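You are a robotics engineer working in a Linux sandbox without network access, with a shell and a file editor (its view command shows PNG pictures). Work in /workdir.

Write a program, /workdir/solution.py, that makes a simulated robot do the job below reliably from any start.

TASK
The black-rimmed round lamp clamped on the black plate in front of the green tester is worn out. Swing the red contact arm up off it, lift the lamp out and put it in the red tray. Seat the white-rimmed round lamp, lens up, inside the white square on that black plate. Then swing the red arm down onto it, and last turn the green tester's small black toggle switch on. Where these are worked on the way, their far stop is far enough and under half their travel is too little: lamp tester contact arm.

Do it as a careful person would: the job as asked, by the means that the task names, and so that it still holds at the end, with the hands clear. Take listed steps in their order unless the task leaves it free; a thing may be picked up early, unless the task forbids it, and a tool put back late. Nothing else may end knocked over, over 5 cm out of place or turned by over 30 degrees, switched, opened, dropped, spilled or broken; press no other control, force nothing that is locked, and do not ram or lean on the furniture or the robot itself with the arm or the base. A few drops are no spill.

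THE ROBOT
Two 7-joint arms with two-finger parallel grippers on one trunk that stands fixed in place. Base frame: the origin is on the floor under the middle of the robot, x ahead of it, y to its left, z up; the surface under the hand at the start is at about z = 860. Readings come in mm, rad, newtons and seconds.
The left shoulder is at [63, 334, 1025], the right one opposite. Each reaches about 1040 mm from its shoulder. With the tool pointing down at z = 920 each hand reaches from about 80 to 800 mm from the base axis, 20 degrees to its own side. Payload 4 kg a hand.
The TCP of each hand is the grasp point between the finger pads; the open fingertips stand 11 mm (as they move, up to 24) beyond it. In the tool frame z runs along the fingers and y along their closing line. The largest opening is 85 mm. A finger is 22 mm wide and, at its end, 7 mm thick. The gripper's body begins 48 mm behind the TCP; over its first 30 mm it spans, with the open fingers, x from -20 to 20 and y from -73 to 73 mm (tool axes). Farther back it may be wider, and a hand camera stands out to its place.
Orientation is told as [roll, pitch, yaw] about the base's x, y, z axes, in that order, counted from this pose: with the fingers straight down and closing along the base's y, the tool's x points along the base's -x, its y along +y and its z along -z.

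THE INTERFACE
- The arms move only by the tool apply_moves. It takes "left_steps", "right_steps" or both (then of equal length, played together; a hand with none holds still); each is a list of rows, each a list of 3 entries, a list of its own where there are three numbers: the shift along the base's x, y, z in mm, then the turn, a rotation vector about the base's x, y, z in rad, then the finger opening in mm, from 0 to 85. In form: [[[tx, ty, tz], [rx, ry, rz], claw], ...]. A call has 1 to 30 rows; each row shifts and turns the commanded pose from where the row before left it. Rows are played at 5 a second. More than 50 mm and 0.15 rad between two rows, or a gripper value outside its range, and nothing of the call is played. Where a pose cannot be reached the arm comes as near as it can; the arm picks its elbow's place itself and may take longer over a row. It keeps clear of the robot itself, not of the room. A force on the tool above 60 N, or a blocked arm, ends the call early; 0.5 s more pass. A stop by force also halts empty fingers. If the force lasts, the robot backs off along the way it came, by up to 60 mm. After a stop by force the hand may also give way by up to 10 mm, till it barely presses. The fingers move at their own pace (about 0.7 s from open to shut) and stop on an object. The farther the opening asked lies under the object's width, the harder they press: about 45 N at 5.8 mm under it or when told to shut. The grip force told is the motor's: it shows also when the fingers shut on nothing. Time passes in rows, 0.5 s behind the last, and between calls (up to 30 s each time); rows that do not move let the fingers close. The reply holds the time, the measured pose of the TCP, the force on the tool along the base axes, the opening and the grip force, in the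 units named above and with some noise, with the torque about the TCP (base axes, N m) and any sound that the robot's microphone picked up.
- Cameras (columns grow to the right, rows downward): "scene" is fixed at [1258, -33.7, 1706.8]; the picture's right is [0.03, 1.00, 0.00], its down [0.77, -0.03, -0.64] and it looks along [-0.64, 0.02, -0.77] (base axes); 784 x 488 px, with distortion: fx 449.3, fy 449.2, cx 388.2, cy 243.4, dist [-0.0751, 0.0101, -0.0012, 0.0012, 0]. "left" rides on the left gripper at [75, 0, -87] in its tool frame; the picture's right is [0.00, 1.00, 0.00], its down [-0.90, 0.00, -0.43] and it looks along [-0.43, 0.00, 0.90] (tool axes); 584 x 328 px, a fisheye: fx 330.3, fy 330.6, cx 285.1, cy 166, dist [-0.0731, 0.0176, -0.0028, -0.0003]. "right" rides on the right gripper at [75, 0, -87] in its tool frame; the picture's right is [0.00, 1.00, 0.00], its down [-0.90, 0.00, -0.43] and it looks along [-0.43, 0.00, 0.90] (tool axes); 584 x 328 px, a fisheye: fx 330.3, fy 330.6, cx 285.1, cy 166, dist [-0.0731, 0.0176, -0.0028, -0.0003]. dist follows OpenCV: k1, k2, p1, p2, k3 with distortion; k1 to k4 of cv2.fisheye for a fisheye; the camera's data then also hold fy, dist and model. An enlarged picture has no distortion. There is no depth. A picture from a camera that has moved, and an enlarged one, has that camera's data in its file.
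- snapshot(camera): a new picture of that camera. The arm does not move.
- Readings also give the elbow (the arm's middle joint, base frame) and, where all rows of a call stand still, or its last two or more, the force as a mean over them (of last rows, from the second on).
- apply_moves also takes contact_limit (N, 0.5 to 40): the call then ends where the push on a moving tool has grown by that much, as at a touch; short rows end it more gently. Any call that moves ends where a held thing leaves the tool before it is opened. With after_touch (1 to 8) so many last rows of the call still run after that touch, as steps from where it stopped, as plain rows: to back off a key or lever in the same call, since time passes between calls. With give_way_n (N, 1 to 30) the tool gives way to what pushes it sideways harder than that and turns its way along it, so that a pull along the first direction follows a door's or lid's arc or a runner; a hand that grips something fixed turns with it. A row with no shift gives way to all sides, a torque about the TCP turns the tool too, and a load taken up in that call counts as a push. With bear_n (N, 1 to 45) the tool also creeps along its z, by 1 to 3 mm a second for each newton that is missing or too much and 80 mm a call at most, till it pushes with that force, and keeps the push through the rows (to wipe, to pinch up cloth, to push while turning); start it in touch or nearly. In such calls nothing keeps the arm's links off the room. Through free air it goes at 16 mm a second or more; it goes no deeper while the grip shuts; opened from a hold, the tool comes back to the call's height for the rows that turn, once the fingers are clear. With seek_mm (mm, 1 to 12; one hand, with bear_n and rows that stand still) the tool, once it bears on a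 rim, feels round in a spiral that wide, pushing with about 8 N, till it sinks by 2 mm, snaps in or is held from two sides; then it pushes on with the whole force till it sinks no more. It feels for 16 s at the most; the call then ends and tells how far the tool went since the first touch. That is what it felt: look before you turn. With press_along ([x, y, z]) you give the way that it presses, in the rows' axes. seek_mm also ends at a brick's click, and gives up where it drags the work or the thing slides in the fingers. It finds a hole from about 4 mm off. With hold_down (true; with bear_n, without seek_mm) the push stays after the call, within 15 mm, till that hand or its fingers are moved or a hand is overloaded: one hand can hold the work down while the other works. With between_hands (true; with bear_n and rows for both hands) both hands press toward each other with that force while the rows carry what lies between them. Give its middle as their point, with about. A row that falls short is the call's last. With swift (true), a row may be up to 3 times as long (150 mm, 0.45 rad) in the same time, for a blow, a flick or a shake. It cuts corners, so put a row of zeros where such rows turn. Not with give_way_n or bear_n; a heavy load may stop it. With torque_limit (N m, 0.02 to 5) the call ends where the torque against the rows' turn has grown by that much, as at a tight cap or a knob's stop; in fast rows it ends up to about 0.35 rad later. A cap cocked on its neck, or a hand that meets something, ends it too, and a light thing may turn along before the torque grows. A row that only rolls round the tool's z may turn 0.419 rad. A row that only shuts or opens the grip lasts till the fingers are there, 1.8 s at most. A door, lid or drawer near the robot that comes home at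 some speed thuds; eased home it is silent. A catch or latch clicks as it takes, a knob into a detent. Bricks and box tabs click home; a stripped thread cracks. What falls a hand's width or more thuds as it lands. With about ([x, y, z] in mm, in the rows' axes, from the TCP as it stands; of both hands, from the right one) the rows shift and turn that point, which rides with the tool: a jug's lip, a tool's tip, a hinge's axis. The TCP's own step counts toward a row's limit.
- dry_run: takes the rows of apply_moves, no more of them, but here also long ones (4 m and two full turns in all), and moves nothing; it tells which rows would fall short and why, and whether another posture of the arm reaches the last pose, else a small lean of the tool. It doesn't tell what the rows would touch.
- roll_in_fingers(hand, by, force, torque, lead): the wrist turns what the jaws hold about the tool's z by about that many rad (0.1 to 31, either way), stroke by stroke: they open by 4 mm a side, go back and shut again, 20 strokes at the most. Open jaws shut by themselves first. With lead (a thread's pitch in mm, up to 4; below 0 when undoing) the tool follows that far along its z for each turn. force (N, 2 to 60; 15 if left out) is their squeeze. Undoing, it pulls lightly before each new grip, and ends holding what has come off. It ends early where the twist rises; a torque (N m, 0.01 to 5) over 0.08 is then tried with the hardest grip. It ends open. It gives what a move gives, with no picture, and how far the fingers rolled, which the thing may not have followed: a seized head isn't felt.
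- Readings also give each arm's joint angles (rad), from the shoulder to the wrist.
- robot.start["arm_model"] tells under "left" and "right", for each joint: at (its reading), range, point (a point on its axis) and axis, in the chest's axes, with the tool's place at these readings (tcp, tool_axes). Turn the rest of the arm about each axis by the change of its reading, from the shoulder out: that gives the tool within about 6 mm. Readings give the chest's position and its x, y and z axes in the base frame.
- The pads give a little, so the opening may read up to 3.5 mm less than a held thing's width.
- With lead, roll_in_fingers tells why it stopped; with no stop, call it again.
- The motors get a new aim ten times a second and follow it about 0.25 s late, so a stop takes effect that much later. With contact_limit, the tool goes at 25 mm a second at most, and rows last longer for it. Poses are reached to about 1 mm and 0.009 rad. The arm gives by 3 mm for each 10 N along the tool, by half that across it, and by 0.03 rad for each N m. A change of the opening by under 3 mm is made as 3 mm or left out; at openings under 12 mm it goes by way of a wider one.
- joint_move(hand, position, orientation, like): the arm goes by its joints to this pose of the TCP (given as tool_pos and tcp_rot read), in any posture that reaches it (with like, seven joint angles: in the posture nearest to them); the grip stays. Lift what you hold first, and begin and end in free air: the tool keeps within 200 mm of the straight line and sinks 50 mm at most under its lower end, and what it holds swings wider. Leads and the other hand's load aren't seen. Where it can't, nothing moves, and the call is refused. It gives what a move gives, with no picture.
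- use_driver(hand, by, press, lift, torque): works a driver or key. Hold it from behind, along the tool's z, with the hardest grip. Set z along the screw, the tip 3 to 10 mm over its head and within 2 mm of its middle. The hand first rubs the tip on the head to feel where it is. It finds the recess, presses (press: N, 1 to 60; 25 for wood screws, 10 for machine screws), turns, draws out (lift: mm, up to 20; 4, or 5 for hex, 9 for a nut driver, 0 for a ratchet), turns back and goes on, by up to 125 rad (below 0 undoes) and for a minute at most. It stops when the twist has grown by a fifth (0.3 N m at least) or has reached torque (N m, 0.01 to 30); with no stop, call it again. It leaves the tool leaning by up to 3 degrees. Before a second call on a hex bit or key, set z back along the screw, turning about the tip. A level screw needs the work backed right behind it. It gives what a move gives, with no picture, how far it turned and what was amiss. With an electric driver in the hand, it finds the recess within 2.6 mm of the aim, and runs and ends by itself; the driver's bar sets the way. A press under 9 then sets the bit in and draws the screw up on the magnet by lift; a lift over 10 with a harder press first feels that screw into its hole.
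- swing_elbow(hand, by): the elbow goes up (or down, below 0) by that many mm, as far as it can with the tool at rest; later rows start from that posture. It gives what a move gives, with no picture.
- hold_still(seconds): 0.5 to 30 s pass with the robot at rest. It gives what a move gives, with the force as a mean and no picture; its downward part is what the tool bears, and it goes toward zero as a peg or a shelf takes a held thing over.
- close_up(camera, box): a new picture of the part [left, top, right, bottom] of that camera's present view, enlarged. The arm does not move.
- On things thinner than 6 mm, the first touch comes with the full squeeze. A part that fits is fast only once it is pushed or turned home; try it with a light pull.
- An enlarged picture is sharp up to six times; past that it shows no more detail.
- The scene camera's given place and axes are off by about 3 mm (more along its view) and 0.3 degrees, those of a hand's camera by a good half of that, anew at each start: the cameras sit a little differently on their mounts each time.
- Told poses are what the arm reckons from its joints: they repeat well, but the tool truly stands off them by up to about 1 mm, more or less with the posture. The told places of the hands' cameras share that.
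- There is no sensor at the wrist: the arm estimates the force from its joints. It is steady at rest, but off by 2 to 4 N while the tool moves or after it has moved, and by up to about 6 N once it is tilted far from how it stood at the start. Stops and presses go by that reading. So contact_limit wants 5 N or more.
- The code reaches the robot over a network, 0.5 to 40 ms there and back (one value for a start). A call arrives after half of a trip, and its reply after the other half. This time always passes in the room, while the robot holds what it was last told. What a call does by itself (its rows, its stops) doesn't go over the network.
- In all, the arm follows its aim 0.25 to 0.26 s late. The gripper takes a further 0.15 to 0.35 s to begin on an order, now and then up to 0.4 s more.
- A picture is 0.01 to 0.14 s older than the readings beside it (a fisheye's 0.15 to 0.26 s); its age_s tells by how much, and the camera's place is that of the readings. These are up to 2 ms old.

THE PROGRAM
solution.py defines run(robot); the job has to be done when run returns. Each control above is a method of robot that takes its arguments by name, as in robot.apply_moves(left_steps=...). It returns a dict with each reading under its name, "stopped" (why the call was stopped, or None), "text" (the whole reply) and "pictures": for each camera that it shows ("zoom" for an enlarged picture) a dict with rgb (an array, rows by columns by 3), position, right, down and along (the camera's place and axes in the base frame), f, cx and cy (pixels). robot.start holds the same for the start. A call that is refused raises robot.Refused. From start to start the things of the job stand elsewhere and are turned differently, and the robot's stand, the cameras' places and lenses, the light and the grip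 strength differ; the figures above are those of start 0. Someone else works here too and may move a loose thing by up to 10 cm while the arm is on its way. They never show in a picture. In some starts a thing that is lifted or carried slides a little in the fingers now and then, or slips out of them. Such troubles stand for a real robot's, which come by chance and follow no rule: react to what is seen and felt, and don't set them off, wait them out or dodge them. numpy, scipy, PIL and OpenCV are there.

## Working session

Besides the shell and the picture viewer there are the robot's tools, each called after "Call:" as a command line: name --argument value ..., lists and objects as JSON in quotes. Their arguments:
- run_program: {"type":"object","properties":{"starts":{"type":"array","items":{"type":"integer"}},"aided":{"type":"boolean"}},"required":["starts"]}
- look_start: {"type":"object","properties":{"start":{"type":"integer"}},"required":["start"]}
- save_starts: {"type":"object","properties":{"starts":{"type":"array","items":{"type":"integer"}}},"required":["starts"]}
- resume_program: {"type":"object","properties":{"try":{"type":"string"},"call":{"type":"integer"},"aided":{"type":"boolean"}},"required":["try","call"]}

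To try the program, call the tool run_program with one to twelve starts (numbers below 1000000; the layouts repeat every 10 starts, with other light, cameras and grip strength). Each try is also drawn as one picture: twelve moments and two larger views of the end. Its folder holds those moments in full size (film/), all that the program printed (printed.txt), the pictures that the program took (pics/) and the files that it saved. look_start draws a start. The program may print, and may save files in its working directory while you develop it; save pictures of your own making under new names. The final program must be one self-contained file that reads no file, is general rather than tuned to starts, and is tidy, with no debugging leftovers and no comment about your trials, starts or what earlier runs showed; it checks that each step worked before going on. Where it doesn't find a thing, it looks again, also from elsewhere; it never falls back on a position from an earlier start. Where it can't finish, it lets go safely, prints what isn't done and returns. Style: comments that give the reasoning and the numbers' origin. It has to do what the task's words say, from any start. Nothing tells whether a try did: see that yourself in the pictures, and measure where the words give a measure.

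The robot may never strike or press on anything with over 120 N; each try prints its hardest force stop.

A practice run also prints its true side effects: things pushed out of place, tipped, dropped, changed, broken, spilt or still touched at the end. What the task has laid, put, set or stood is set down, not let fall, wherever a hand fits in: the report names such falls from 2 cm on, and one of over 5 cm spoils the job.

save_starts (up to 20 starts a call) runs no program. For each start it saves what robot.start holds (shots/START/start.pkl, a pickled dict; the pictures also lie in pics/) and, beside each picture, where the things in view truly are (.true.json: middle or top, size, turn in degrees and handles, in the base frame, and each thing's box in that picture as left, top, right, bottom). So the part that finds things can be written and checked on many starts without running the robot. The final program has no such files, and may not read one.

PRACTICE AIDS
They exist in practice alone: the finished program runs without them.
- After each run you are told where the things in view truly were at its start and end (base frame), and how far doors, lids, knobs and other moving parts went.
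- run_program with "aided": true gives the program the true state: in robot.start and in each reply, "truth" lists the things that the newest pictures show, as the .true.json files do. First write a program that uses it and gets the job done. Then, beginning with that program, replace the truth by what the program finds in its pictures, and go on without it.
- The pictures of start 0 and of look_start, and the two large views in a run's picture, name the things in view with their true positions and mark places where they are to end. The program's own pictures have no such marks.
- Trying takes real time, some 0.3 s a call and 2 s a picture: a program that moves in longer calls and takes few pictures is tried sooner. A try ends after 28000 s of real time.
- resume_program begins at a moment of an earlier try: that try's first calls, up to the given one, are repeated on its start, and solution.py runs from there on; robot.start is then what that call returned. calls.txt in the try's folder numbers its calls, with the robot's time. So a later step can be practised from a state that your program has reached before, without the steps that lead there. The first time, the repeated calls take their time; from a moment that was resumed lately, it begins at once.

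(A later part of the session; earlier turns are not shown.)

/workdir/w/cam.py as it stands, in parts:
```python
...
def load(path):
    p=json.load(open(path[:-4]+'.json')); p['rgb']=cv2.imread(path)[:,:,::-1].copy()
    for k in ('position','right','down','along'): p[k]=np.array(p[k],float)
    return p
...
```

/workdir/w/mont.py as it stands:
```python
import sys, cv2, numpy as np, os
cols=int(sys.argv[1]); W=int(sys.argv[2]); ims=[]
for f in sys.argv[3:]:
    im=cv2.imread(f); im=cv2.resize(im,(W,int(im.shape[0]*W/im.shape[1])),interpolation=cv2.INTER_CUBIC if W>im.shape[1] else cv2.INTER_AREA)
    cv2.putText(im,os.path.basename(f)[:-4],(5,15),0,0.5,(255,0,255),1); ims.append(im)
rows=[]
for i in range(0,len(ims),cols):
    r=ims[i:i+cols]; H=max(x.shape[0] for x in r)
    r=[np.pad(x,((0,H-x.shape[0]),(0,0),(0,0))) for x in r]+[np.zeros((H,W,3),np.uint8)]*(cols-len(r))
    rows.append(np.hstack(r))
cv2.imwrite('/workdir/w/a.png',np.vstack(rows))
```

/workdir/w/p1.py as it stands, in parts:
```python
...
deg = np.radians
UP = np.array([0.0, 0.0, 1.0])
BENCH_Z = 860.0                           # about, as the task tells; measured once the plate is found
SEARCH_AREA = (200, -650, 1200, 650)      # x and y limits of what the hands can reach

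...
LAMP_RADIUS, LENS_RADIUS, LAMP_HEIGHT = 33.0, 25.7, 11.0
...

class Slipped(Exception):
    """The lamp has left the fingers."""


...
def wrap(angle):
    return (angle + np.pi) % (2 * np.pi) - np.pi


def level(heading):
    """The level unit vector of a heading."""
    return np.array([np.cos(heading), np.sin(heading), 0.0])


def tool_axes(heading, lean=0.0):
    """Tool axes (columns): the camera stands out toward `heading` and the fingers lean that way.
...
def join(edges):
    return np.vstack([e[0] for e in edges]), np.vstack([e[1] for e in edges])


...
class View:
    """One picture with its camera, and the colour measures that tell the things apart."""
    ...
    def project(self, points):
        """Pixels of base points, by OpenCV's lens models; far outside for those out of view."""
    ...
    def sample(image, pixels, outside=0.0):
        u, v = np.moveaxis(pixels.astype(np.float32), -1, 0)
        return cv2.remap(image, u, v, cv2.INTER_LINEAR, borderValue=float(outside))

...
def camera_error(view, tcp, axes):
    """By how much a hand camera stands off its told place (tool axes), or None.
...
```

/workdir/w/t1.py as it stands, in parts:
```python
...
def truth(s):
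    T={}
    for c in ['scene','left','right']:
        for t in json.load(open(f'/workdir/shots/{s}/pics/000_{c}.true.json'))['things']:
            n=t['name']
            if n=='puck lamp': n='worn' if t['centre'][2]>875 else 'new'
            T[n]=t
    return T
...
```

```bash
cd /workdir/w; python3 t2.py; ls ../runs/*/pics | head -120; cat ../runs/006_start0/printed.txt | cut -c1-220 | head -80
```

```text
{'left': array([ 1. ,  2.5, -0.1]), 'right': array([ 0.2,  0.1, -0.5])}
003_start0/004_right P [-1.2  1.6  1.9  0. ] 7 [0.92] new [-1.   5.2 -4.6] [1.0] worn [-3.   1.6 -7.3] [0.9]
003_start0/020_right new [-0.9  1.8 -1.9] [0.6]
003_start0/025_left P [ 2.7 -6.2  4.6 -0.4] 91 [0.74] worn [  2.8 -10.   -1.4] [1.0]
003_start0/031_left P [ 1.1 -0.1  2.9  0.3] 87 [0.67] worn [ 1.2 -2.2 -4.2] [1.0]
006_start0/004_right P [-2.3  3.   2.9 -0. ] 6 [0.94] new [-2.8  6.5 -2.4] [1.0] worn [-4.2  3.  -5.4] [0.9]
006_start0/019_right P [-1.4  0.8  2.5  0.2] 89 [0.99] worn [-0.7 -0.8 -5.1] [1.0]
006_start0/025_left worn [ 1.1 -4.3 -3.5] [1.0]
006_start0/035_left T [ 1.  -2.7  0.4] [0.72]
006_start0/037_left
004_start0/062_left T [ 0.3 -0.1  0.7] [0.7]
004_start0/064_left
004_start0/059_left new [-25.8 -99.6   1. ] [1.0] worn [ -0.7 138.9  18.2] [1.0]
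{'left': array([-1.1,  0.2,  2.5]), 'right': array([ 1.8, -1. ,  0.9])}
006_start2/004_right P [ 5.2  0.9  2.6 -1.3] 5 [0.92] new [ 8.3  1.6 -4.4] [0.82] worn [ 3.8  0.9 -4.3] [0.9]
006_start2/019_right P [ 1.  -1.6  3.  -0.7] 89 [1.0] new [ 3.8 -1.  -4.8] [0.53] worn [ 1.6 -3.  -4.7] [1.0]
../runs/002_start0/pics:
000_left.json
000_left.png
000_right.json
000_right.png
000_scene.json
000_scene.png
002_zoom.json
002_zoom.png
004_right.json
004_right.png
005_zoom.json
005_zoom.png
008_right.json
008_right.png
010_right.json
010_right.png
011_scene.json
011_scene.png

../runs/003_start0/pics:
000_left.json
000_left.png
000_right.json
000_right.png
000_scene.json
000_scene.png
004_right.json
004_right.png
006_right.json
006_right.png
008_right.json
008_right.png
011_right.json
011_right.png
017_right.json
017_right.png
020_right.json
020_right.png
023_zoom.json
023_zoom.png
025_left.json
025_left.png
027_left.json
027_left.png
028_zoom.json
028_zoom.png
031_left.json
031_left.png
032_zoom.json
032_zoom.png

../runs/004_start0/pics:
026_left.json
026_left.png
046_left.json
046_left.png
047_zoom.json
047_zoom.png
049_left.json
049_left.png
053_left.json
053_left.png
054_zoom.json
054_zoom.png
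056_left.json
056_left.png
057_zoom.json
057_zoom.png
059_left.json
059_left.png
062_left.json
062_left.png
064_left.json
064_left.png
065_zoom.json
065_zoom.png

../runs/005_start0/pics:
000_left.json
000_left.png
000_right.json
000_right.png
000_scene.json
000_scene.png
032_left.json
032_left.png
034_left.json
034_left.png
037_left.json
037_left.png
039_left.json
039_left.png
040_zoom.json
040_zoom.png
048_left.json
048_left.png
051_left.json
051_left.png
054_left.json
054_left.png
059_left.json
059_left.png
078_right.json
078_right.png

../runs/006_start0/pics:
000_left.json
000_left.png
000_right.json
000_right.png
000_scene.json
000_scene.png
004_right.json
004_right.png
014_right.json
014_right.png
019_right.json
019_right.png
023_left.json
 left t 4.3 [ 400.5  280.3 1150.4] [-44.7  20. ] F [1.3, -0.8, 0.7] T [0.18, 0.22, -0.28] w 85.1 0.1  []
 right t 10.0 [ 579.6 -173.9 1048.5] [-0.  -0.1] F [-1.3, 0.0, 0.6] T [0.0, -0.06, 0.08] w 85.1 0.0  []
 right t 11.7 [ 561.1 -174.4  954.8] [0.  0.2] F [-1.1, 0.2, 1.8] T [0.01, -0.24, -0.06] w 40.3 0.1  []
 right t 13.4 [ 561.  -174.4  924.9] [0.  0.1] F [-1.0, 0.0, 1.8] T [0.02, -0.11, 0.2] w 40.3 0.1  []
grip right t 15.1 [ 561.  -174.5  924.8] [0.  0.1] F [-0.8, -0.2, 1.9] T [0.06, -0.01, 0.15] w 15.8 17.4  []
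swing right t 16.6 [ 559.4 -174.5  944.4] [0.  0.7] F [0.6, -0.5, -8.0] T [0.14, -0.42, -0.04] w 15.8 17.9  []
swing right t 18.1 [ 545.7 -174.5  968.2] [-0.   0.9] F [5.8, 0.7, -7.0] T [0.01, -0.22, -0.03] w 15.8 19.1  []
swing right t 19.6 [ 525.9 -174.3  980.5] [0.1 0.9] F [6.8, 1.1, -8.9] T [-0.02, -0.22, 0.0] w 15.8 19.0  []
end right t 21.8 [ 517.7 -174.5  982.7] [-0.   1.1] F [3.8, 1.6, -9.3] T [-0.04, -0.15, -0.01] w 15.8 18.8 stopped in row 8 (right hand): []
grip right t 23.1 [ 516.9 -174.5  982.7] [0.  0.1] F [-0.2, 0.8, 0.2] T [-0.17, -0.08, 0.11] w 39.6 0.2  []
 right t 24.0 [ 516.7 -174.3 1053. ] [ 0.  -0.9] F [-0.8, 0.4, 0.4] T [-0.15, -0.16, 0.12] w 39.6 0.1  []
 right t 27.3 [ 568.6 -114.8 1027.6] [-89.8  34.3] F [-0.2, -0.9, 0.8] T [0.01, 0.03, -0.23] w 85.1 0.1  []
 right t 30.4 [ 327.9 -329.4 1179.3] [ 0.1 -0.9] F [-0.9, 1.6, 0.3] T [-0.13, -0.03, 0.04] w 85.1 0.1  []
 left t 33.9 [590.7 -44.2 948.6] [-89.7  39.8] F [1.6, -2.8, 0.3] T [0.21, 0.33, -0.29] w 85.1 0.0  []
 left t 35.2 [ 590.8 -170.7  923.5] [-89.8  39.7] F [1.6, -1.2, 1.3] T [0.03, 0.37, -0.07] w 76.6 0.0  []
 left t 36.7 [ 589.9 -171.5  907.9] [-89.7  39.9] F [0.5, -0.8, 1.3] T [0.04, 0.16, -0.09] w 76.6 0.0  []
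 left t 39.5 [ 590.6 -171.5  902.2] [-89.7  39.8] F [1.4, -1.5, 4.5] T [0.49, 0.33, -0.17] w 76.6 0.7 stopped in row 11 (left hand): []
 left t 40.2 [ 590.8 -171.4  905.4] [269.8  39.8] F [1.1, -0.8, 1.5] T [-0.01, 0.23, -0.16] w 76.6 0.0  []
grip left t 41.5 [ 590.9 -171.3  905.7] [269.9  39.8] F [1.0, -0.6, 2.6] T [0.03, 0.22, -0.17] w 62.4 44.7  []
 left t 43.7 [ 591.7 -171.2  927.3] [269.8  39.8] F [-0.7, -0.5, -0.1] T [-0.05, -0.01, 0.06] w 62.4 44.6  []
 left t 45.4 [591.4 -41.  927.5] [269.9  40. ] F [0.3, 0.1, 0.3] T [-0.13, 0.11, -0.06] w 62.4 44.7  []
 left t 48.7 [865.1 118.9 930.4] [-20.1  40.3] F [0.1, -0.7, -0.4] T [0.0, 0.1, -0.02] w 62.4 44.8  []
 left t 50.0 [921.8  99.4 926.5] [-20.2  40.3] F [-0.3, 0.7, 0.2] T [-0.08, 0.0, -0.11] w 62.4 45.5  []
 left t 51.8 [921.9  98.9 894.4] [-20.2  40.2] F [2.7, -1.2, 0.2] T [0.08, 0.36, -0.09] w 62.4 44.9  []
 left t 54.1 [922.   98.6 892. ] [-20.2  40.3] F [0.5, 0.0, 0.9] T [-0.06, 0.15, -0.35] w 62.4 44.4 stopped in row 9 (left hand):  []
grip left t 56.1 [921.8  98.6 892. ] [-20.1  40.2] F [1.9, -0.9, 1.0] T [0.15, 0.43, -0.29] w 68.3 0.0  []
 left t 57.9 [921.6  98.6 951. ] [-19.8  40. ] F [1.1, -1.3, -0.5] T [0.2, 0.32, -0.03] w 68.0 0.1  []
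 left t 60.5 [579.6  81.9 934.9] [-25.5  40.1] F [1.4, -1.6, -0.5] T [0.09, 0.32, 0.04] w 80.5 0.0  []
 left t 61.6 [613.6  65.4 901. ] [-25.4  40.2] F [1.1, -0.8, 3.8] T [0.17, 0.24, 0.01] w 80.5 0.1  []
 left t 62.7 [612.7  65.5 900.9] [-25.5  40.6] F [1.5, -0.8, 2.0] T [0.01, 0.1, -0.05] w 80.5 0.2 stopped in row 2 (left hand):  []
 left t 64.6 [612.6  65.9 901. ] [-25.4  40.2] F [-0.2, -1.5, 2.4] T [0.22, 0.11, 0.05] w 80.5 0.1 stopped in row 7 (left hand):  []
 left t 65.4 [612.6  65.4 909. ] [-25.4  39.5] F [0.4, 0.5, 1.3] T [-0.01, 0.39, -0.28] w 80.5 0.3  []
grip left t 67.1 [612.8  65.7 909.5] [-25.4  39.5] F [0.0, 0.2, 1.0] T [-0.13, 0.17, -0.12] w 50.2 0.1  []
 left t 69.2 [612.8  66.  949.9] [-25.4  39.5] F [1.2, 0.3, -0.9] T [-0.12, 0.22, -0.16] w 50.2 0.0  []
 left t 71.5 [589.7 -54.4 923.3] [270.   39.5] F [1.1, 0.7, 0.2] T [-0.17, 0.3, -0.16] w 50.2 0.0  []
 left t 73.0 [ 589.9 -170.3  922.1] [-89.9  39.3] F [2.5, -1.9, 1.4] T [0.27, 0.29, -0.33] w 50.2 0.1  []
 left t 73.7 [ 589.8 -171.7  911.9] [-89.9  39.6] F [-0.2, -0.7, 0.8] T [0.01, 0.17, -0.03] w 50.2 0.0  []
 left t 77.2 [ 590.3 -171.   901.5] [-89.8  39.5] F [2.2, -0.5, 1.9] T [0.02, 0.41, -0.28] w 50.2 0.7 stopped in row 15 (left hand): []
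grip left t 78.8 [ 589.4 -172.6  899.5] [-89.9  39.5] F [1.2, -4.3, -3.1] T [0.01, 0.18, -0.09] w 74.2 0.0  []
 left t 79.9 [ 589.4 -171.9  927.2] [-90.  40.] F [0.9, 0.4, 3.0] T [0.12, 0.09, -0.17] w 73.9 0.1  []
 left t 81.2 [589.  -45.5 938.4] [269.7  40.3] F [1.2, -2.8, 0.4] T [0.12, 0.12, -0.09] w 73.9 0.0  []
 left t 84.6 [ 399.   278.5 1150.2] [-45.1  20.4] F [0.9, 0.0, 1.4] T [0.08, 0.25, -0.1] w 73.9 0.1  []
 right t 86.7 [ 498.8 -174.2 1042.1] [-0.3 -1.3] F [-1.5, -1.1, 0.0] T [0.06, -0.27, -0.09] w 40.3 0.0  []
 right t 89.7 [ 497.9 -174.8  983.7] [-0.4 -1.2] F [-0.5, 0.3, 2.0] T [-0.04, -0.25, 0.11] w 40.3 0.0  []
grip right t 91.7 [ 497.8 -175.   983.8] [-0.3 -1.2] F [-0.5, 0.3, 2.3] T [-0.08, -0.19, 0.09] w 15.8 17.7  []
swing right t 93.2 [ 513.9 -175.   981.3] [ 0.1 -2.3] F [-13.8, -1.0, 6.1] T [-0.23, 0.01, -0.05] w 15.8 21.7  []
swing right t 94.7 [ 537.1 -174.9  968.1] [ 0.  -2.2] F [-10.9, -1.9, 7.9] T [-0.33, 0.4, 0.06] w 15.8 21.2  []
swing right t 96.2 [ 549.7 -174.9  950.3] [ 0.  -2.2] F [-11.6, -2.7, 7.9] T [-0.27, 0.42, 0.06] w 15.8 21.7  []
end right t 100.2 [ 554.7 -174.9  928.1] [-0.  -2.1] F [-1.0, -0.6, 1.2] T [0.19, -0.05, 0.0] w 15.8 21.2 stopped in row 18 (right hand) []
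grip right t 101.5 [ 555.5 -175.1  928. ] [-0.  -2.1] F [-1.5, 0.3, 1.0] T [-0.01, -0.22, 0.01] w 40.9 0.1  []
 right t 102.8 [ 555.3 -175.8 1058.4] [0.1 0. ] F [-0.8, -1.5, 0.7] T [0.15, -0.22, -0.09] w 40.9 0.0  []
 right t 105.3 [ 589.9 -152.1 1039.9] [-54.7  20.8] F [-0.7, -0.4, 1.8] T [0.12, 0.05, 0.06] w 85.1 0.0  ['right hand out of reach, approached as far as the arm can: row 9 (row 9: joint 1 at its end (1 is at the shoulder
 right t 106.6 [ 590.7 -155.  1038.6] [-56.   20.8] F [-0.9, 0.6, 1.0] T [-0.17, 0.06, -0.04] w 34.6 0.1  ['right hand out of reach, approached as far as the arm can: row 1 (row 1: joint 1 at its end (1 is at the shoulde
 right t 108.9 [ 603.  -177.6 1009.7] [-64.8  23.4] F [-2.6, -0.2, 2.5] T [0.14, -0.14, 0.21] w 34.6 0.1  ['right hand out of reach, approached as far as the arm can: row 5 (row 5: joint 1, 6 at its end (1 is at the shou
grip right t 110.2 [ 603.  -177.6 1009.8] [-64.8  23.4] F [-2.8, -0.2, 2.4] T [0.13, -0.17, 0.21] w 7.3 0.0  []
Traceback (most recent call last):
  File "solution.py", line 146, in run
    R.play([(tog(a),tool_axes(az,t)) for a in np.linspace(a0,a1,4)[1:]],tag='toggle')
    ~~~~~~^^^^^^^^^^^^^^^^^^^^^^^^^^^^^^^^^^^^^^^^^^^^^^^^^^^^^^^^^^^^^^^^^^^^^^^^^^^
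  File "solution.py", line 37, in play
    s.sh['last'] = s.robot.apply_moves(**{s.name+'_steps': rows[i:i+30]}, **kw)
                   ~~~~~~~~~~~~~~~~~~~^^^^^^^^^^^^^^^^^^^^^^^^^^^^^^^^^^^^^^^^^
Refused: row 1 steps farther than a row can; nothing moved
```

View /workdir/start0/pics/000_scene.png

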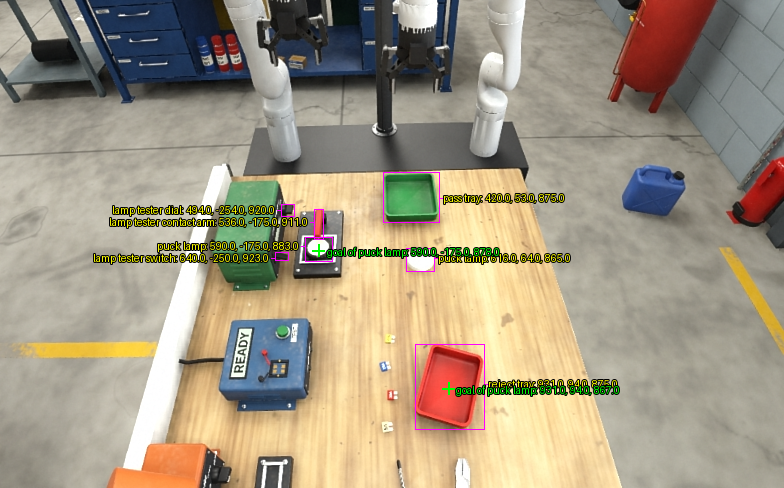

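```bash
cd /workdir/w; ls ../runs/006_start0/pics ../runs/006_start2/pics; cat ../runs/006_start0/pics/004_right.json; python3 mont.py 2 700 ../runs/006_start0/pics/004_right.png ../runs/006_start0/pics/019_right.png ../runs/006_start0/pics/023_left.png ../runs/006_start0/pics/025_left.png ../runs/003_start0/pics/025_left.png ../runs/003_start0/pics/031_left.png
```

```text
../runs/006_start0/pics:
000_left.json
000_left.png
000_right.json
000_right.png
000_scene.json
000_scene.png
004_right.json
004_right.png
014_right.json
014_right.png
019_right.json
019_right.png
023_left.json
023_left.png
025_left.json
025_left.png
035_left.json
035_left.png
037_left.json
037_left.png
044_left.json
044_left.png
046_left.json
046_left.png
047_zoom.json
047_zoom.png
049_left.json
049_left.png
056_left.json
056_left.png
060_left.json
060_left.png
062_left.json
062_left.png
067_left.json
067_left.png
084_right.json
084_right.png
087_right.json
087_right.png
089_right.json
089_right.png

../runs/006_start2/pics:
000_left.json
000_left.png
000_right.json
000_right.png
000_scene.json
000_scene.png
004_right.json
004_right.png
014_right.json
014_right.png
019_right.json
019_right.png
{"position": [653.6, -172.9, 1135.5], "right": [0.0007, -1.0, 0.0017], "down": [-0.9016, 0.0001, 0.4327], "along": [-0.4327, -0.0018, -0.9016], "f": 330.3, "cx": 285.1, "cy": 166.0, "fy": 330.6, "dist": [-0.0731, 0.0176, -0.0028, -0.0003], "model": "fisheye", "age_s": 0.2}
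```

View /workdir/w/a.png

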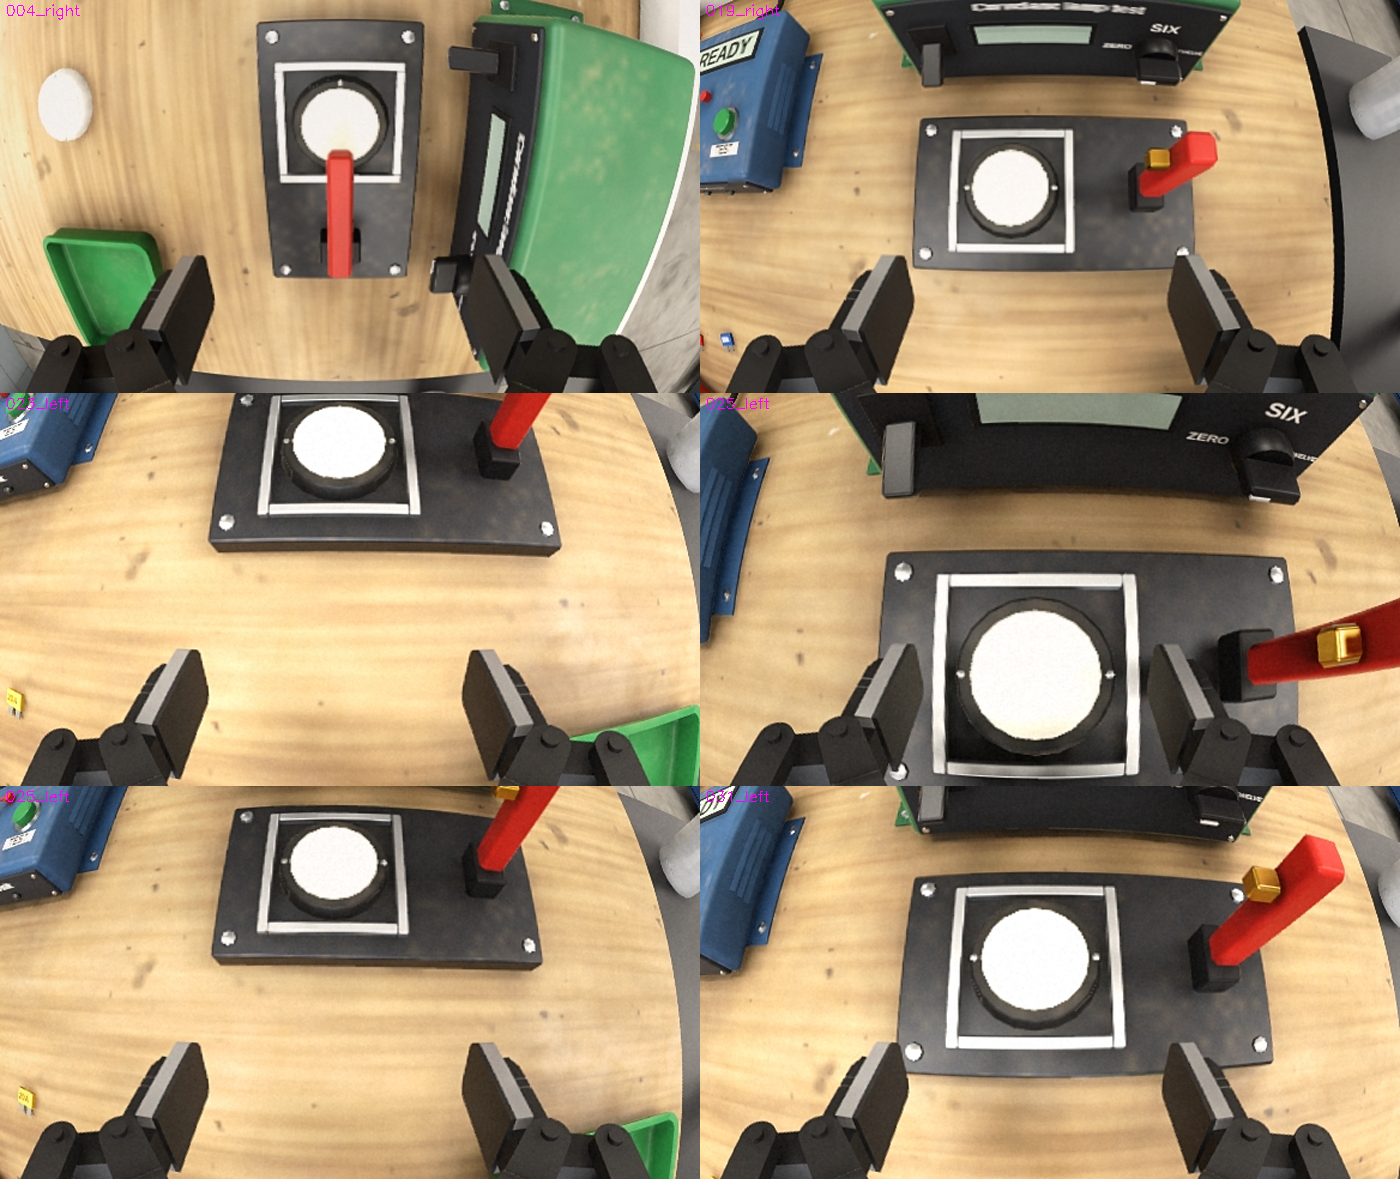

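```bash
cd /workdir/w; cat > q1.py <<'E'
from t1 import *
for s in range(20):
    d=pickle.load(open(f'/workdir/shots/{s}/start.pkl','rb')); T=truth(s)
    if s==0:
        for h in ('left','right'):
            print(h, d['arm_model'][h] if not isinstance(d['arm_model'][h],dict) else json.dumps(d['arm_model'][h],default=lambda o:o.tolist()))
        print(list(d.keys())); print(d['text'][:1500])
    print(s,d['left_tool_pos'],d['left_tcp_rot'],d['left_joint angles'],'|',d['right_tool_pos'],d['right_tcp_rot'],d['right_joint angles'],d['chest position'])
for s in range(10):
    T=truth(s); print(s,[(k,np.round(v.get('centre',v.get('top'))).astype(int).tolist()[:2],v.get('yaw')) for k,v in T.items() if k in('new','reject tray','pass tray','lamp tester nest')], list(T)if s<2 else '')
E
python3 q1.py; cat ../runs/006_start0/calls.txt | head -30; grep -h -o "stopped in row.*" -r ../runs/00[2-5]*/printed.txt | cut -c1-400 | head
```

```text
left {"at": [0.70668, 0.25011, -0.01536, 1.17757, 0.00384, 1.71287, 2.42042], "range": [[-3.05433, 3.05433], [-2.19911, 2.19911], [-3.05433, 3.05433], [0.03491, 2.53073], [-3.05433, 3.05433], [-2.04204, 2.04204], [-3.05433, 3.05433]], "point": [[60.0, 330.0, -128.4], [63.5, 334.1, 0.0], [107.2, 305.1, 203.8], [142.6, 266.5, 407.7], [293.4, 125.6, 437.5], [372.0, 56.3, 452.6], [372.0, 56.0, 285.1]], "axis": [[0.0, 0.0, -1.0], [0.6493, 0.7606, 0.0], [0.1882, -0.1607, 0.9689], [0.6605, 0.7508, -0.0038], [0.7435, -0.6533, 0.1427], [0.6601, 0.7512, 0.0], [0.0009, -0.0008, -1.0]], "slides": [false, false, false, false, false, false, false], "tcp": [372.2, 55.9, 143.1], "tool_axes": [[-1.0, -0.0003, -0.0009], [-0.0003, 1.0, -0.0008], [0.0009, -0.0008, -1.0]]}
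right {"at": [1.57202, -0.12305, 0.96028, 1.39295, 0.10297, 1.81985, 2.55219], "range": [[-3.05433, 3.05433], [-2.19911, 2.19911], [-3.05433, 3.05433], [0.03491, 2.53073], [-3.05433, 3.05433], [-2.04204, 2.04204], [-3.05433, 3.05433]], "point": [[60.0, -330.0, -128.4], [65.4, -330.0, 0.0], [71.8, -355.8, 208.8], [68.2, -376.5, 418.2], [232.4, -258.9, 469.9], [317.7, -201.6, 495.9], [317.3, -201.5, 328.4]], "axis": [[0.0, 0.0, 1.0], [-1.0, -0.0012, 0.0], [-0.0001, 0.1228, -0.9924], [-0.5743, 0.8124, 0.1006], [-0.8057, -0.5392, -0.2449], [-0.5564, 0.8309, 0.0009], [0.0018, 0.0001, 1.0]], "slides": [false, false, false, false, false, false, false], "tcp": [317.0, -201.5, 186.4], "tool_axes": [[-1.0, -0.0006, 0.0018], [-0.0006, 1.0, -0.0001], [-0.0018, -0.0001, -1.0]]}
['stopped', 'text', 't', 'left_tool_pos', 'left_tcp_rot', 'left_wrist_force', 'left_ft_torque', 'left_grip_width', 'left_grasp_force', 'left_joint angles', 'left_elbow', 'right_tool_pos', 'right_tcp_rot', 'right_wrist_force', 'right_ft_torque', 'right_grip_width', 'right_grasp_force', 'right_joint angles', 'right_elbow', 'chest position', 'chest axes', 'pictures', 'arm_model']
t: 0.0
left_tool_pos: [372.2, 55.8, 1167.8]
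left_tcp_rot: [0.0, -0.002, 0.0]
left_wrist_force: [0.0, 0.0, 0.0]
left_ft_torque: [0.0, 0.0, 0.0]
left_grip_width: 85.1
left_grasp_force: 0.0
left_joint angles: [0.707, 0.25, -0.016, 1.178, 0.003, 1.712, 2.421]
left_elbow: [143.1, 266.1, 1432.0]
right_tool_pos: [316.9, -201.7, 1211.2]
right_tcp_rot: [0.0, 0.002, 0.0]
right_wrist_force: [0.0, 0.0, 0.0]
right_ft_torque: [0.0, 0.0, 0.0]
right_grip_width: 85.1
right_grasp_force: 0.1
right_joint angles: [1.573, -0.124, 0.96, 1.393, 0.103, 1.82, 2.552]
right_elbow: [67.7, -377.0, 1442.8]
chest position: [-0.0, -0.1, 1025.0]
chest axes: [[1.0, -0.0004, 0.0], [0.0004, 1.0, 0.0], [0.0, 0.0, 1.0]]
0 [372.2, 55.8, 1167.8] [0.0, -0.002, 0.0] [0.707, 0.25, -0.016, 1.178, 0.003, 1.712, 2.421] | [316.9, -201.7, 1211.2] [0.0, 0.002, 0.0] [1.573, -0.124, 0.96, 1.393, 0.103, 1.82, 2.552] [-0.0, -0.1, 1025.0]
1 [371.4, 59.6, 1189.3] [0.0, 0.0, -0.001] [0.728, 0.251, 0.024, 1.107, -0.007, 1.784, 2.436] | [367.2, -277.1, 1163.7] [0.0, 0.0, -0.002] [1.953, -0.4, 1.241, 1.515, 0.382, 1.749, 2.475] [-0.0, -0.1, 1024.8]
2 [429.4, 164.5, 1085.1] [0.0, 0.0, 0.0] [0.042, 0.26, -0.499, 1.464, 0.126, 1.449, 2.599] | [404.2, -219.7, 1158.5] [0.001, -0.002, -0.002] [-0.494, 0.229, -1.04, 1.353, 0.197, 1.667, 2.625] [-0.0, 0.1, 1024.9]
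3 [440.9, 128.3, 1084.6] [0.0, 0.002, -0.002] [0.155, 0.325, -0.473, 1.381, 0.147, 1.473, 2.522] | [337.4, -167.4, 1175.1] [0.002, -0.003, -0.004] [0.391, 0.024, -0.14, 1.421, 0.003, 1.693, 2.608] [-0.1, 0.1, 1025.0]
4 [449.8, 96.0, 1128.0] [0.0, -0.002, 0.0] [0.278, 0.372, -0.419, 1.168, 0.148, 1.63, 2.48] | [320.7, -196.4, 1200.1] [0.0, 0.0, 0.0] [0.559, -0.037, 0.084, 1.401, 0.003, 1.777, 2.667] [-0.3, -0.0, 1024.9]
5 [363.5, 99.4, 1165.3] [0.002, 0.0, 0.0] [0.695, 0.162, 0.061, 1.297, -0.009, 1.682, 2.505] | [371.9, -270.8, 1205.9] [0.0, 0.0, -0.002] [2.096, -0.422, 1.262, 1.347, 0.426, 1.901, 2.426] [0.0, 0.1, 1024.8]
6 [453.1, 80.4, 1085.2] [0.0, -0.002, 0.0] [0.344, 0.393, -0.346, 1.264, 0.131, 1.504, 2.468] | [370.0, -274.0, 1156.7] [0.0, 0.0, -0.002] [2.011, -0.438, 1.241, 1.529, 0.421, 1.749, 2.417] [-0.0, 0.1, 1024.9]
7 [362.6, 101.3, 1183.3] [0.0, -0.001, 0.0] [0.696, 0.164, 0.07, 1.239, -0.012, 1.74, 2.51] | [329.6, -180.5, 1212.4] [0.0, 0.0, -0.002] [0.531, 0.007, 0.03, 1.319, -0.002, 1.815, 2.639] [0.0, -0.1, 1024.7]
8 [438.5, 138.8, 1085.3] [0.0, -0.002, -0.002] [0.031, 0.328, -0.621, 1.401, 0.19, 1.471, 2.496] | [391.8, -239.2, 1173.8] [-0.004, 0.0, 0.0] [2.21, -0.307, 1.548, 1.398, 0.314, 1.744, 2.534] [-0.0, -0.1, 1024.9]
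9 [445.0, 115.6, 1135.3] [0.0, 0.0, 0.0] [0.215, 0.34, -0.45, 1.192, 0.147, 1.639, 2.51] | [371.6, -271.2, 1143.9] [0.0, 0.0, -0.002] [2.049, -0.48, 1.232, 1.566, 0.456, 1.73, 2.363] [-0.0, -0.2, 1025.0]
10 [449.8, 93.2, 1125.5] [0.002, -0.002, 0.0] [0.29, 0.375, -0.41, 1.171, 0.148, 1.625, 2.475] | [384.3, -254.2, 1154.0] [0.002, -0.002, 0.0] [-0.897, 0.354, -1.587, 1.442, 0.358, 1.695, 2.498] [0.1, -0.0, 1024.8]
11 [369.6, 68.3, 1167.0] [0.002, 0.0, -0.003] [0.637, 0.227, -0.087, 1.211, 0.021, 1.703, 2.426] | [433.9, -328.7, 1105.5] [0.002, 0.0, -0.005] [-0.937, 0.527, -1.546, 1.484, 0.527, 1.634, 2.567] [0.2, 0.0, 1024.8]
12 [444.6, 118.6, 1085.1] [0.0, -0.002, 0.002] [0.141, 0.351, -0.531, 1.353, 0.178, 1.484, 2.478] | [402.8, -222.0, 1119.6] [0.0, 0.0, 0.0] [-0.672, 0.356, -1.375, 1.48, 0.349, 1.588, 2.456] [-0.1, -0.0, 1024.8]
13 [438.7, 137.5, 1122.4] [-0.002, -0.002, 0.0] [0.031, 0.326, -0.646, 1.286, 0.194, 1.588, 2.496] | [350.3, -137.4, 1178.9] [0.0, 0.0, -0.002] [0.52, 0.091, -0.07, 1.339, 0.007, 1.712, 2.552] [-0.1, 0.1, 1024.7]
14 [368.1, 79.3, 1136.6] [0.003, -0.002, 0.0] [0.56, 0.206, -0.157, 1.34, 0.035, 1.599, 2.426] | [436.7, -322.9, 1109.3] [0.0, -0.002, 0.0] [2.183, -0.696, 1.318, 1.518, 0.688, 1.773, 2.367] [-0.2, 0.1, 1024.8]
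15 [350.8, 134.6, 1159.8] [0.0, -0.002, -0.003] [0.511, 0.091, -0.087, 1.4, 0.009, 1.651, 2.546] | [323.8, -191.4, 1207.6] [0.0, 0.0, 0.0] [0.71, -0.026, 0.223, 1.367, 0.005, 1.801, 2.655] [-0.1, -0.0, 1024.9]
16 [368.7, 75.5, 1176.6] [0.0, 0.0, 0.0] [0.703, 0.213, 0.023, 1.197, -0.005, 1.73, 2.459] | [313.6, -207.9, 1209.6] [0.0, 0.0, 0.0] [0.81, -0.072, 0.328, 1.4, 0.024, 1.808, 2.665] [-0.0, -0.2, 1024.9]
17 [449.2, 96.6, 1122.4] [0.002, 0.0, -0.002] [0.284, 0.368, -0.407, 1.189, 0.145, 1.613, 2.484] | [394.6, -235.9, 1158.0] [0.0, 0.0, 0.0] [-0.731, 0.29, -1.361, 1.389, 0.286, 1.684, 2.553] [-0.0, -0.2, 1024.8]
18 [437.7, 140.7, 1113.4] [0.0, 0.0, 0.0] [0.096, 0.302, -0.524, 1.325, 0.15, 1.553, 2.539] | [408.5, -208.9, 1151.3] [0.002, 0.0, -0.002] [-0.412, 0.236, -0.976, 1.358, 0.195, 1.648, 2.606] [0.1, 0.1, 1024.7]
19 [434.6, 148.1, 1134.5] [0.0, 0.0, -0.004] [0.044, 0.297, -0.586, 1.274, 0.162, 1.618, 2.543] | [367.7, -276.0, 1167.4] [0.0, -0.002, 0.0] [1.988, -0.424, 1.23, 1.499, 0.407, 1.773, 2.44] [-0.0, -0.1, 1024.9]
0 [('reject tray', [931, 94], -20.0), ('new', [616, 64], 3.0), ('lamp tester nest', [590, -175], 180.0), ('pass tray', [420, 53], 180.0)] ['lamp tester contact arm', 'worn', 'reject tray', 'new', 'lamp tester nest', 'lamp tester switch', 'pass tray', 'lamp tester dial']
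1 [('reject tray', [924, 39], 169.0), ('new', [672, 28], 137.0), ('lamp tester nest', [590, -125], 180.0), ('pass tray', [420, 4], 180.0)] ['lamp tester contact arm', 'worn', 'reject tray', 'new', 'lamp tester nest', 'lamp tester switch', 'lamp tester dial', 'pass tray']
2 [('reject tray', [810, 258], -177.0), ('new', [602, 53], 167.0), ('lamp tester nest', [540, -75], 180.0), ('pass tray', [370, 218], 180.0)] 
3 [('reject tray', [743, 196], -147.0), ('new', [582, 153], -5.0), ('lamp tester nest', [540, -75], 180.0), ('pass tray', [370, 142], 180.0)] 
4 [('reject tray', [795, 109], -22.0), ('new', [594, -58], -133.0), ('lamp tester nest', [540, -175], 180.0), ('pass tray', [370, 72], 180.0)] 
5 [('reject tray', [810, 194], -177.0), ('new', [592, 103], -63.0), ('lamp tester nest', [540, -125], 180.0), ('pass tray', [370, 154], 180.0)] 
6 [('reject tray', [847, 144], 23.0), ('new', [587, 74], 170.0), ('lamp tester nest', [540, -125], 180.0), ('pass tray', [370, 101], 180.0)] 
7 [('reject tray', [755, 39], 14.0), ('new', [609, 145], -97.0), ('lamp tester nest', [540, -125], 180.0), ('pass tray', [370, 8], 180.0)] 
8 [('reject tray', [829, 130], 112.0), ('new', [595, 60], 146.0), ('lamp tester nest', [540, -75], 180.0), ('pass tray', [370, 64], 180.0)] 
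9 [('reject tray', [908, 52], 75.0), ('new', [612, 72], -8.0), ('lamp tester nest', [590, -125], 180.0), ('pass tray', [420, 8], 180.0)] 
1 4.3 s apply_moves
2 10.0 s apply_moves
3 10.1 s snapshot
4 11.7 s apply_moves
5 13.4 s apply_moves
6 15.1 s apply_moves
7 16.6 s apply_moves
8 18.1 s apply_moves
9 19.6 s apply_moves
10 21.8 s apply_moves
11 21.8 s snapshot
12 23.1 s apply_moves
13 24.0 s apply_moves
14 27.3 s apply_moves
15 27.3 s snapshot
16 30.4 s apply_moves
17 33.9 s apply_moves
18 33.9 s snapshot
19 35.2 s apply_moves
20 35.2 s snapshot
21 36.7 s apply_moves
22 39.5 s apply_moves
23 40.2 s apply_moves
24 41.5 s apply_moves
25 43.7 s apply_moves
26 45.4 s apply_moves
27 48.7 s apply_moves
28 48.7 s snapshot
29 50.0 s apply_moves
30 50.0 s snapshot
stopped in row 20 (left hand): the force on the tool changed by as much as was asked; the commanded pose now lies on the row's line, as far along as the tool got ["stopped in row 20 (left hand): the force on the tool changed by as much as was asked; the commanded pose now lies on the row's line, as far along as the tool got"]
stopped in row 17 (left hand): the force on the tool changed by as much as was asked; the commanded pose now lies on the row's line, as far along as the tool got ["stopped in row 17 (left hand): the force on the tool changed by as much as was asked; the commanded pose now lies on the row's line, as far along as the tool got"]
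stopped in row 14 (left hand): the force on the tool changed by as much as was asked; the commanded pose now lies on the row's line, as far along as the tool got ["stopped in row 14 (left hand): the force on the tool changed by as much as was asked; the commanded pose now lies on the row's line, as far along as the tool got"]
stopped in row 21 (left hand): the force on the tool changed by as much as was asked; the commanded pose now lies on the row's line, as far along as the tool got ["stopped in row 21 (left hand): the force on the tool changed by as much as was asked; the commanded pose now lies on the row's line, as far along as the tool got"]
stopped in row 11 (left hand): []
stopped in row 10 (left hand): []
stopped in row 7 (left hand):  []
stopped in row 7 (left hand):  []
stopped in row 15 (left hand): []
stopped in row 12 (right hand) []
```

```bash
cd /workdir/w; cat > p2.py <<'E'


def clutter(view, foot):
    """Level offsets from a lamp to the spots near it that are not bare bench.

    The bench is light and yellowish; the things on it are black, red, green or blue.
    """
    x, y = np.meshgrid(*[np.arange(-110.0, 111.0, 3.0)] * 2)
    offsets = np.stack([x, y, np.zeros_like(x)], axis=-1)
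    odd = ((view.bright < 0.45 * np.median(view.bright)) | (view.red > 128)
           | (view.bright > 1.15 * view.rgb[..., 0]))
    top = view.sample(odd.astype(np.uint8), view.project(foot + offsets + LAMP_HEIGHT * UP))
    top = cv2.morphologyEx(top, cv2.MORPH_OPEN, np.ones((3, 3)))        # drops the wood's knots
    return offsets[(top > 0) & (np.hypot(x, y) > LAMP_RADIUS + 3)]


# ------------------------------------------------------------------------------------------ motion

SHOULDER = np.array([63.0, 334.0, 1025.0])      # the left one
WRIST_BEHIND, WRIST_REACH = 309.0, 720.0        # from the arm's model; stretched out it is 735
CAMERA = np.array([75.0, 0.0, -87.0])           # a hand camera's place and view, in tool axes
CAMERA_VIEW = np.array([-0.43, 0.0, 0.90])
WIDE_OPEN = 85.0
TOUCH = 6.0                                     # the force reading wanders by up to 4 N in motion


class Hand:
    """One arm, with its latest readings and the pose that its next rows will start from."""

    def __init__(self, robot, name):
        self.robot, self.name, self.reply = robot, name, robot.start
        self.side = 1 if name == "right" else -1
        self.shoulder = SHOULDER * [1, -self.side, 1]
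        self.aim, self.aim_axes = self.position, self.axes
        self.opening = WIDE_OPEN
        self.holds_lamp = False
        self.camera_shift = None

    @property
    def position(self):
        return np.array(self.reply[self.name + "_tool_pos"], float)

    @property
    def axes(self):
        turn = Rotation.from_euler("xyz", self.reply[self.name + "_tcp_rot"])
        return turn.as_matrix() @ np.diag([-1.0, 1.0, -1.0])

    @property
    def width(self):
        return self.reply[self.name + "_grip_width"]

    def outward(self, place):
        """The heading from the shoulder to a place; there the last joint is in mid-range."""
        return np.arctan2(place[1] - self.shoulder[1], place[0] - self.shoulder[0])

    def reaches(self, position, axes):
        return np.linalg.norm(position - WRIST_BEHIND * axes[:, 2] - self.shoulder) < WRIST_REACH

    def turn_to(self, axes):
        """The angle by which the tool is off these axes."""
        return Rotation.from_matrix(axes @ self.axes.T).magnitude()

    def play(self, rows, **options):
        """Plays rows (shift, turn) at the present opening; True if the call was stopped."""
        steps = [[list(map(float, shift)), list(map(float, turn)), float(self.opening)] for shift, turn in rows]
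        self.reply = self.robot.apply_moves(**{self.name + "_steps": steps}, **options)
        for shift, turn in rows:
            self.aim = self.aim + shift
            self.aim_axes = Rotation.from_rotvec(turn).as_matrix() @ self.aim_axes
        stopped = bool(self.reply["stopped"])
        if stopped or "out of reach" in self.reply["text"]:
            # The next rows start where the tool got to. A load alone tilts it by up to 0.04 rad.
            self.aim = self.position
            if self.turn_to(self.aim_axes) > 0.05:
                self.aim_axes = self.axes
        if self.holds_lamp:
            if stopped:     # empty fingers need a moment to close
                self.reply = self.robot.hold_still(seconds=0.5)
            if self.width < HELD_WIDTHS[0]:
                self.holds_lamp = False
                raise Setback("the lamp slipped out of the fingers")
        return stopped

    def follow(self, path, axes=None, step=40.0, touch=None):
        """Goes along a path, turning to `axes` on its first leg. True if a touch ended it."""
        rows, last = [], self.aim
        turn = np.zeros(3) if axes is None else Rotation.from_matrix(axes @ self.aim_axes.T).as_rotvec()
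        for point in path:
            count = int(max(np.linalg.norm(point - last) / step, np.linalg.norm(turn) / 0.13)) + 1
            rows += [((point - last) / count, turn / count)] * count
            last, turn = point, np.zeros(3)
        options = {"contact_limit": touch} if touch else {}
        for first in range(0, len(rows), 30):
            if self.play(rows[first:first + 30], **options):
                if not touch:
                    raise Setback(f"the {self.name} hand was stopped on its way")
                return True
        return False

    def go(self, position, axes=None, step=40.0, touch=None):
        return self.follow([position], axes, step, touch)

    def rest(self, opening=None):
        """Stands still: long enough for the fingers to get there and for a picture to be current."""
        self.opening = self.opening if opening is None else opening
        self.play([(np.zeros(3), np.zeros(3))] * 2)

    def settle(self, position, axes, step=40.0):
        """Goes to a pose in free air and makes sure by the readings that the tool is there."""
        for _ in range(2):
            self.go(position, axes, step)
            self.rest()
            if np.linalg.norm(self.position - position) < 1.0 and self.turn_to(axes) < 0.012:
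                return
            self.aim, self.aim_axes = self.position, self.axes
        if np.linalg.norm(self.position - position) > 4.0 or self.turn_to(axes) > 0.05:
            raise Setback(f"the {self.name} hand does not reach {np.round(position)}")

    def rise(self):
        """Draws back along the fingers, as it came, up to the travel height."""
        missing = TRAVEL_Z - self.aim[2]
        if missing > 0:
            self.go(self.aim + missing * self.aim_axes[:, 2] / self.aim_axes[2, 2])

    def park(self):
        """Waits on its own side, clear of the other arm and of the scene camera's view."""
        self.opening = WIDE_OPEN
        self.rise()
        position = self.shoulder + [400, self.side * 30, 125]
        outward = self.outward(position)
        # Going by the joints also brings the elbow back over the shoulder, far from all stops.
        self.reply = self.robot.joint_move(
            hand=self.name, position=position.tolist(), orientation=[0.0, 0.0, float(wrap(outward + np.pi))],
            like=[float(self.side * outward), 0.1, 0.0, 1.4, 0.0, 1.6, 0.0])
        self.aim, self.aim_axes = self.position, self.axes

    def view(self):
        """A new picture; the first one with wide open fingers also gives the camera's error."""
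        picture = self.robot.snapshot(camera=self.name)["pictures"][self.name]
        if self.camera_shift is None and self.width > WIDE_OPEN - 0.5:
            self.camera_shift = camera_error(View(picture), self.position, self.axes)
        return View(picture, 0.0 if self.camera_shift is None else self.axes @ self.camera_shift)

    def look_at(self, place, axes):
        """Takes a picture from the travel height, with the place in its middle."""
        self.opening = WIDE_OPEN
        self.rise()
        way, tcp_from_camera = axes @ CAMERA_VIEW, -axes @ CAMERA
        distance = (place[2] + tcp_from_camera[2] - TRAVEL_Z) / way[2]
        self.settle(place - distance * way + tcp_from_camera, axes)
        return self.view()
E
python3 - <<'E'
import re
s=open('/workdir/w/p1.py').read()
s=s.replace('''class Slipped(Exception):
    """The lamp has left the fingers."""''','''class Setback(Exception):
    """A step went wrong and may be tried again."""''')
s=s.replace('''SEARCH_AREA =''','''TRAVEL_Z = BENCH_Z + 170                  # the tester and the raised arm are 130 high, fingertips 24
SEARCH_AREA =''',1)
open('/workdir/w/p1.py','w').write(s)
E
cat > dbg.py <<'E'


# ---- development only
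np.set_printoptions(precision=1, suppress=True, linewidth=220)
import inspect as _i
class _Spy:
    def __init__(s, robot):
        s.r = robot; s.start = robot.start; s.Refused = robot.Refused; s.n = 0
    def __getattr__(s, name):
        f = getattr(s.r, name)
        def call(**kw):
            who = '>'.join(fr.function for fr in _i.stack()[1:7][::-1] if fr.function not in ('play','follow','run','_run','<module>','<listcomp>'))[-44:]
            r = f(**kw); s.n += 1
            n = 'left' if 'left_steps' in kw else 'right' if 'right_steps' in kw else kw.get('hand')
            if n:
                R = Rotation.from_euler('xyz', r[n+'_tcp_rot']).as_matrix() @ np.diag([-1., 1, -1])
                att = np.degrees([wrap(np.arctan2(R[1,1], R[0,1]) + np.pi/2), np.arctan2(R[2,0], -R[2,2])])
                extra = [l[:230] for l in r['text'].split('\n') if l and not l.startswith(('t:','left_','right_','chest','stopped')) and 'joints allow' not in l]
                print(s.n, who, n[0], np.array(r[n+'_tool_pos']), att, 'F', np.array(r[n+'_wrist_force']), 'w', r[n+'_grip_width'], r[n+'_grasp_force'], ('STOP '+r['stopped'][11:75]) if r['stopped'] else '', extra or '', r[n+'_joint angles'] if name=='joint_move' else '')
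            else:
                print(s.n, who, name, kw)
            return r
        return call
_run = run
def run(robot):
    _run(_Spy(robot))
E
cat > e5.py <<'E'

HELD_WIDTHS=(57,68)
def run(robot):
    L,R=Hand(robot,'left'),Hand(robot,'right')
    T={t['name']:t for t in robot.start['truth']}
    N=np.array(T['lamp tester nest']['top'])
    W=[np.array(t['centre']) for t in robot.start['truth'] if t['name']=='puck lamp' and t['centre'][2]<870][0]
    Y=np.array(T['reject tray']['centre'])
    L.park(); R.park()
    R.look_at(N+[-45,0,0],tool_axes(0,0))
    R.park()
    A=tool_axes(deg(-90),deg(40))
    L.look_at(N,A)
    L.settle(N+[0,3.6,70],A); L.view()
    a=L.outward(W); A=tool_axes(a,deg(40))
    L.look_at(W,A)
    L.settle(W+[0,0,40]-3.6*level(a),A); L.view()
    a=L.outward(Y); A=tool_axes(a,deg(40))
    L.look_at(Y,A)
    L.settle(Y+[0,0,52]-70*level(a),A); L.view()
    L.park()
E
cat p1.py p2.py e5.py dbg.py > ../solution.py
```

```text
(no output)
```

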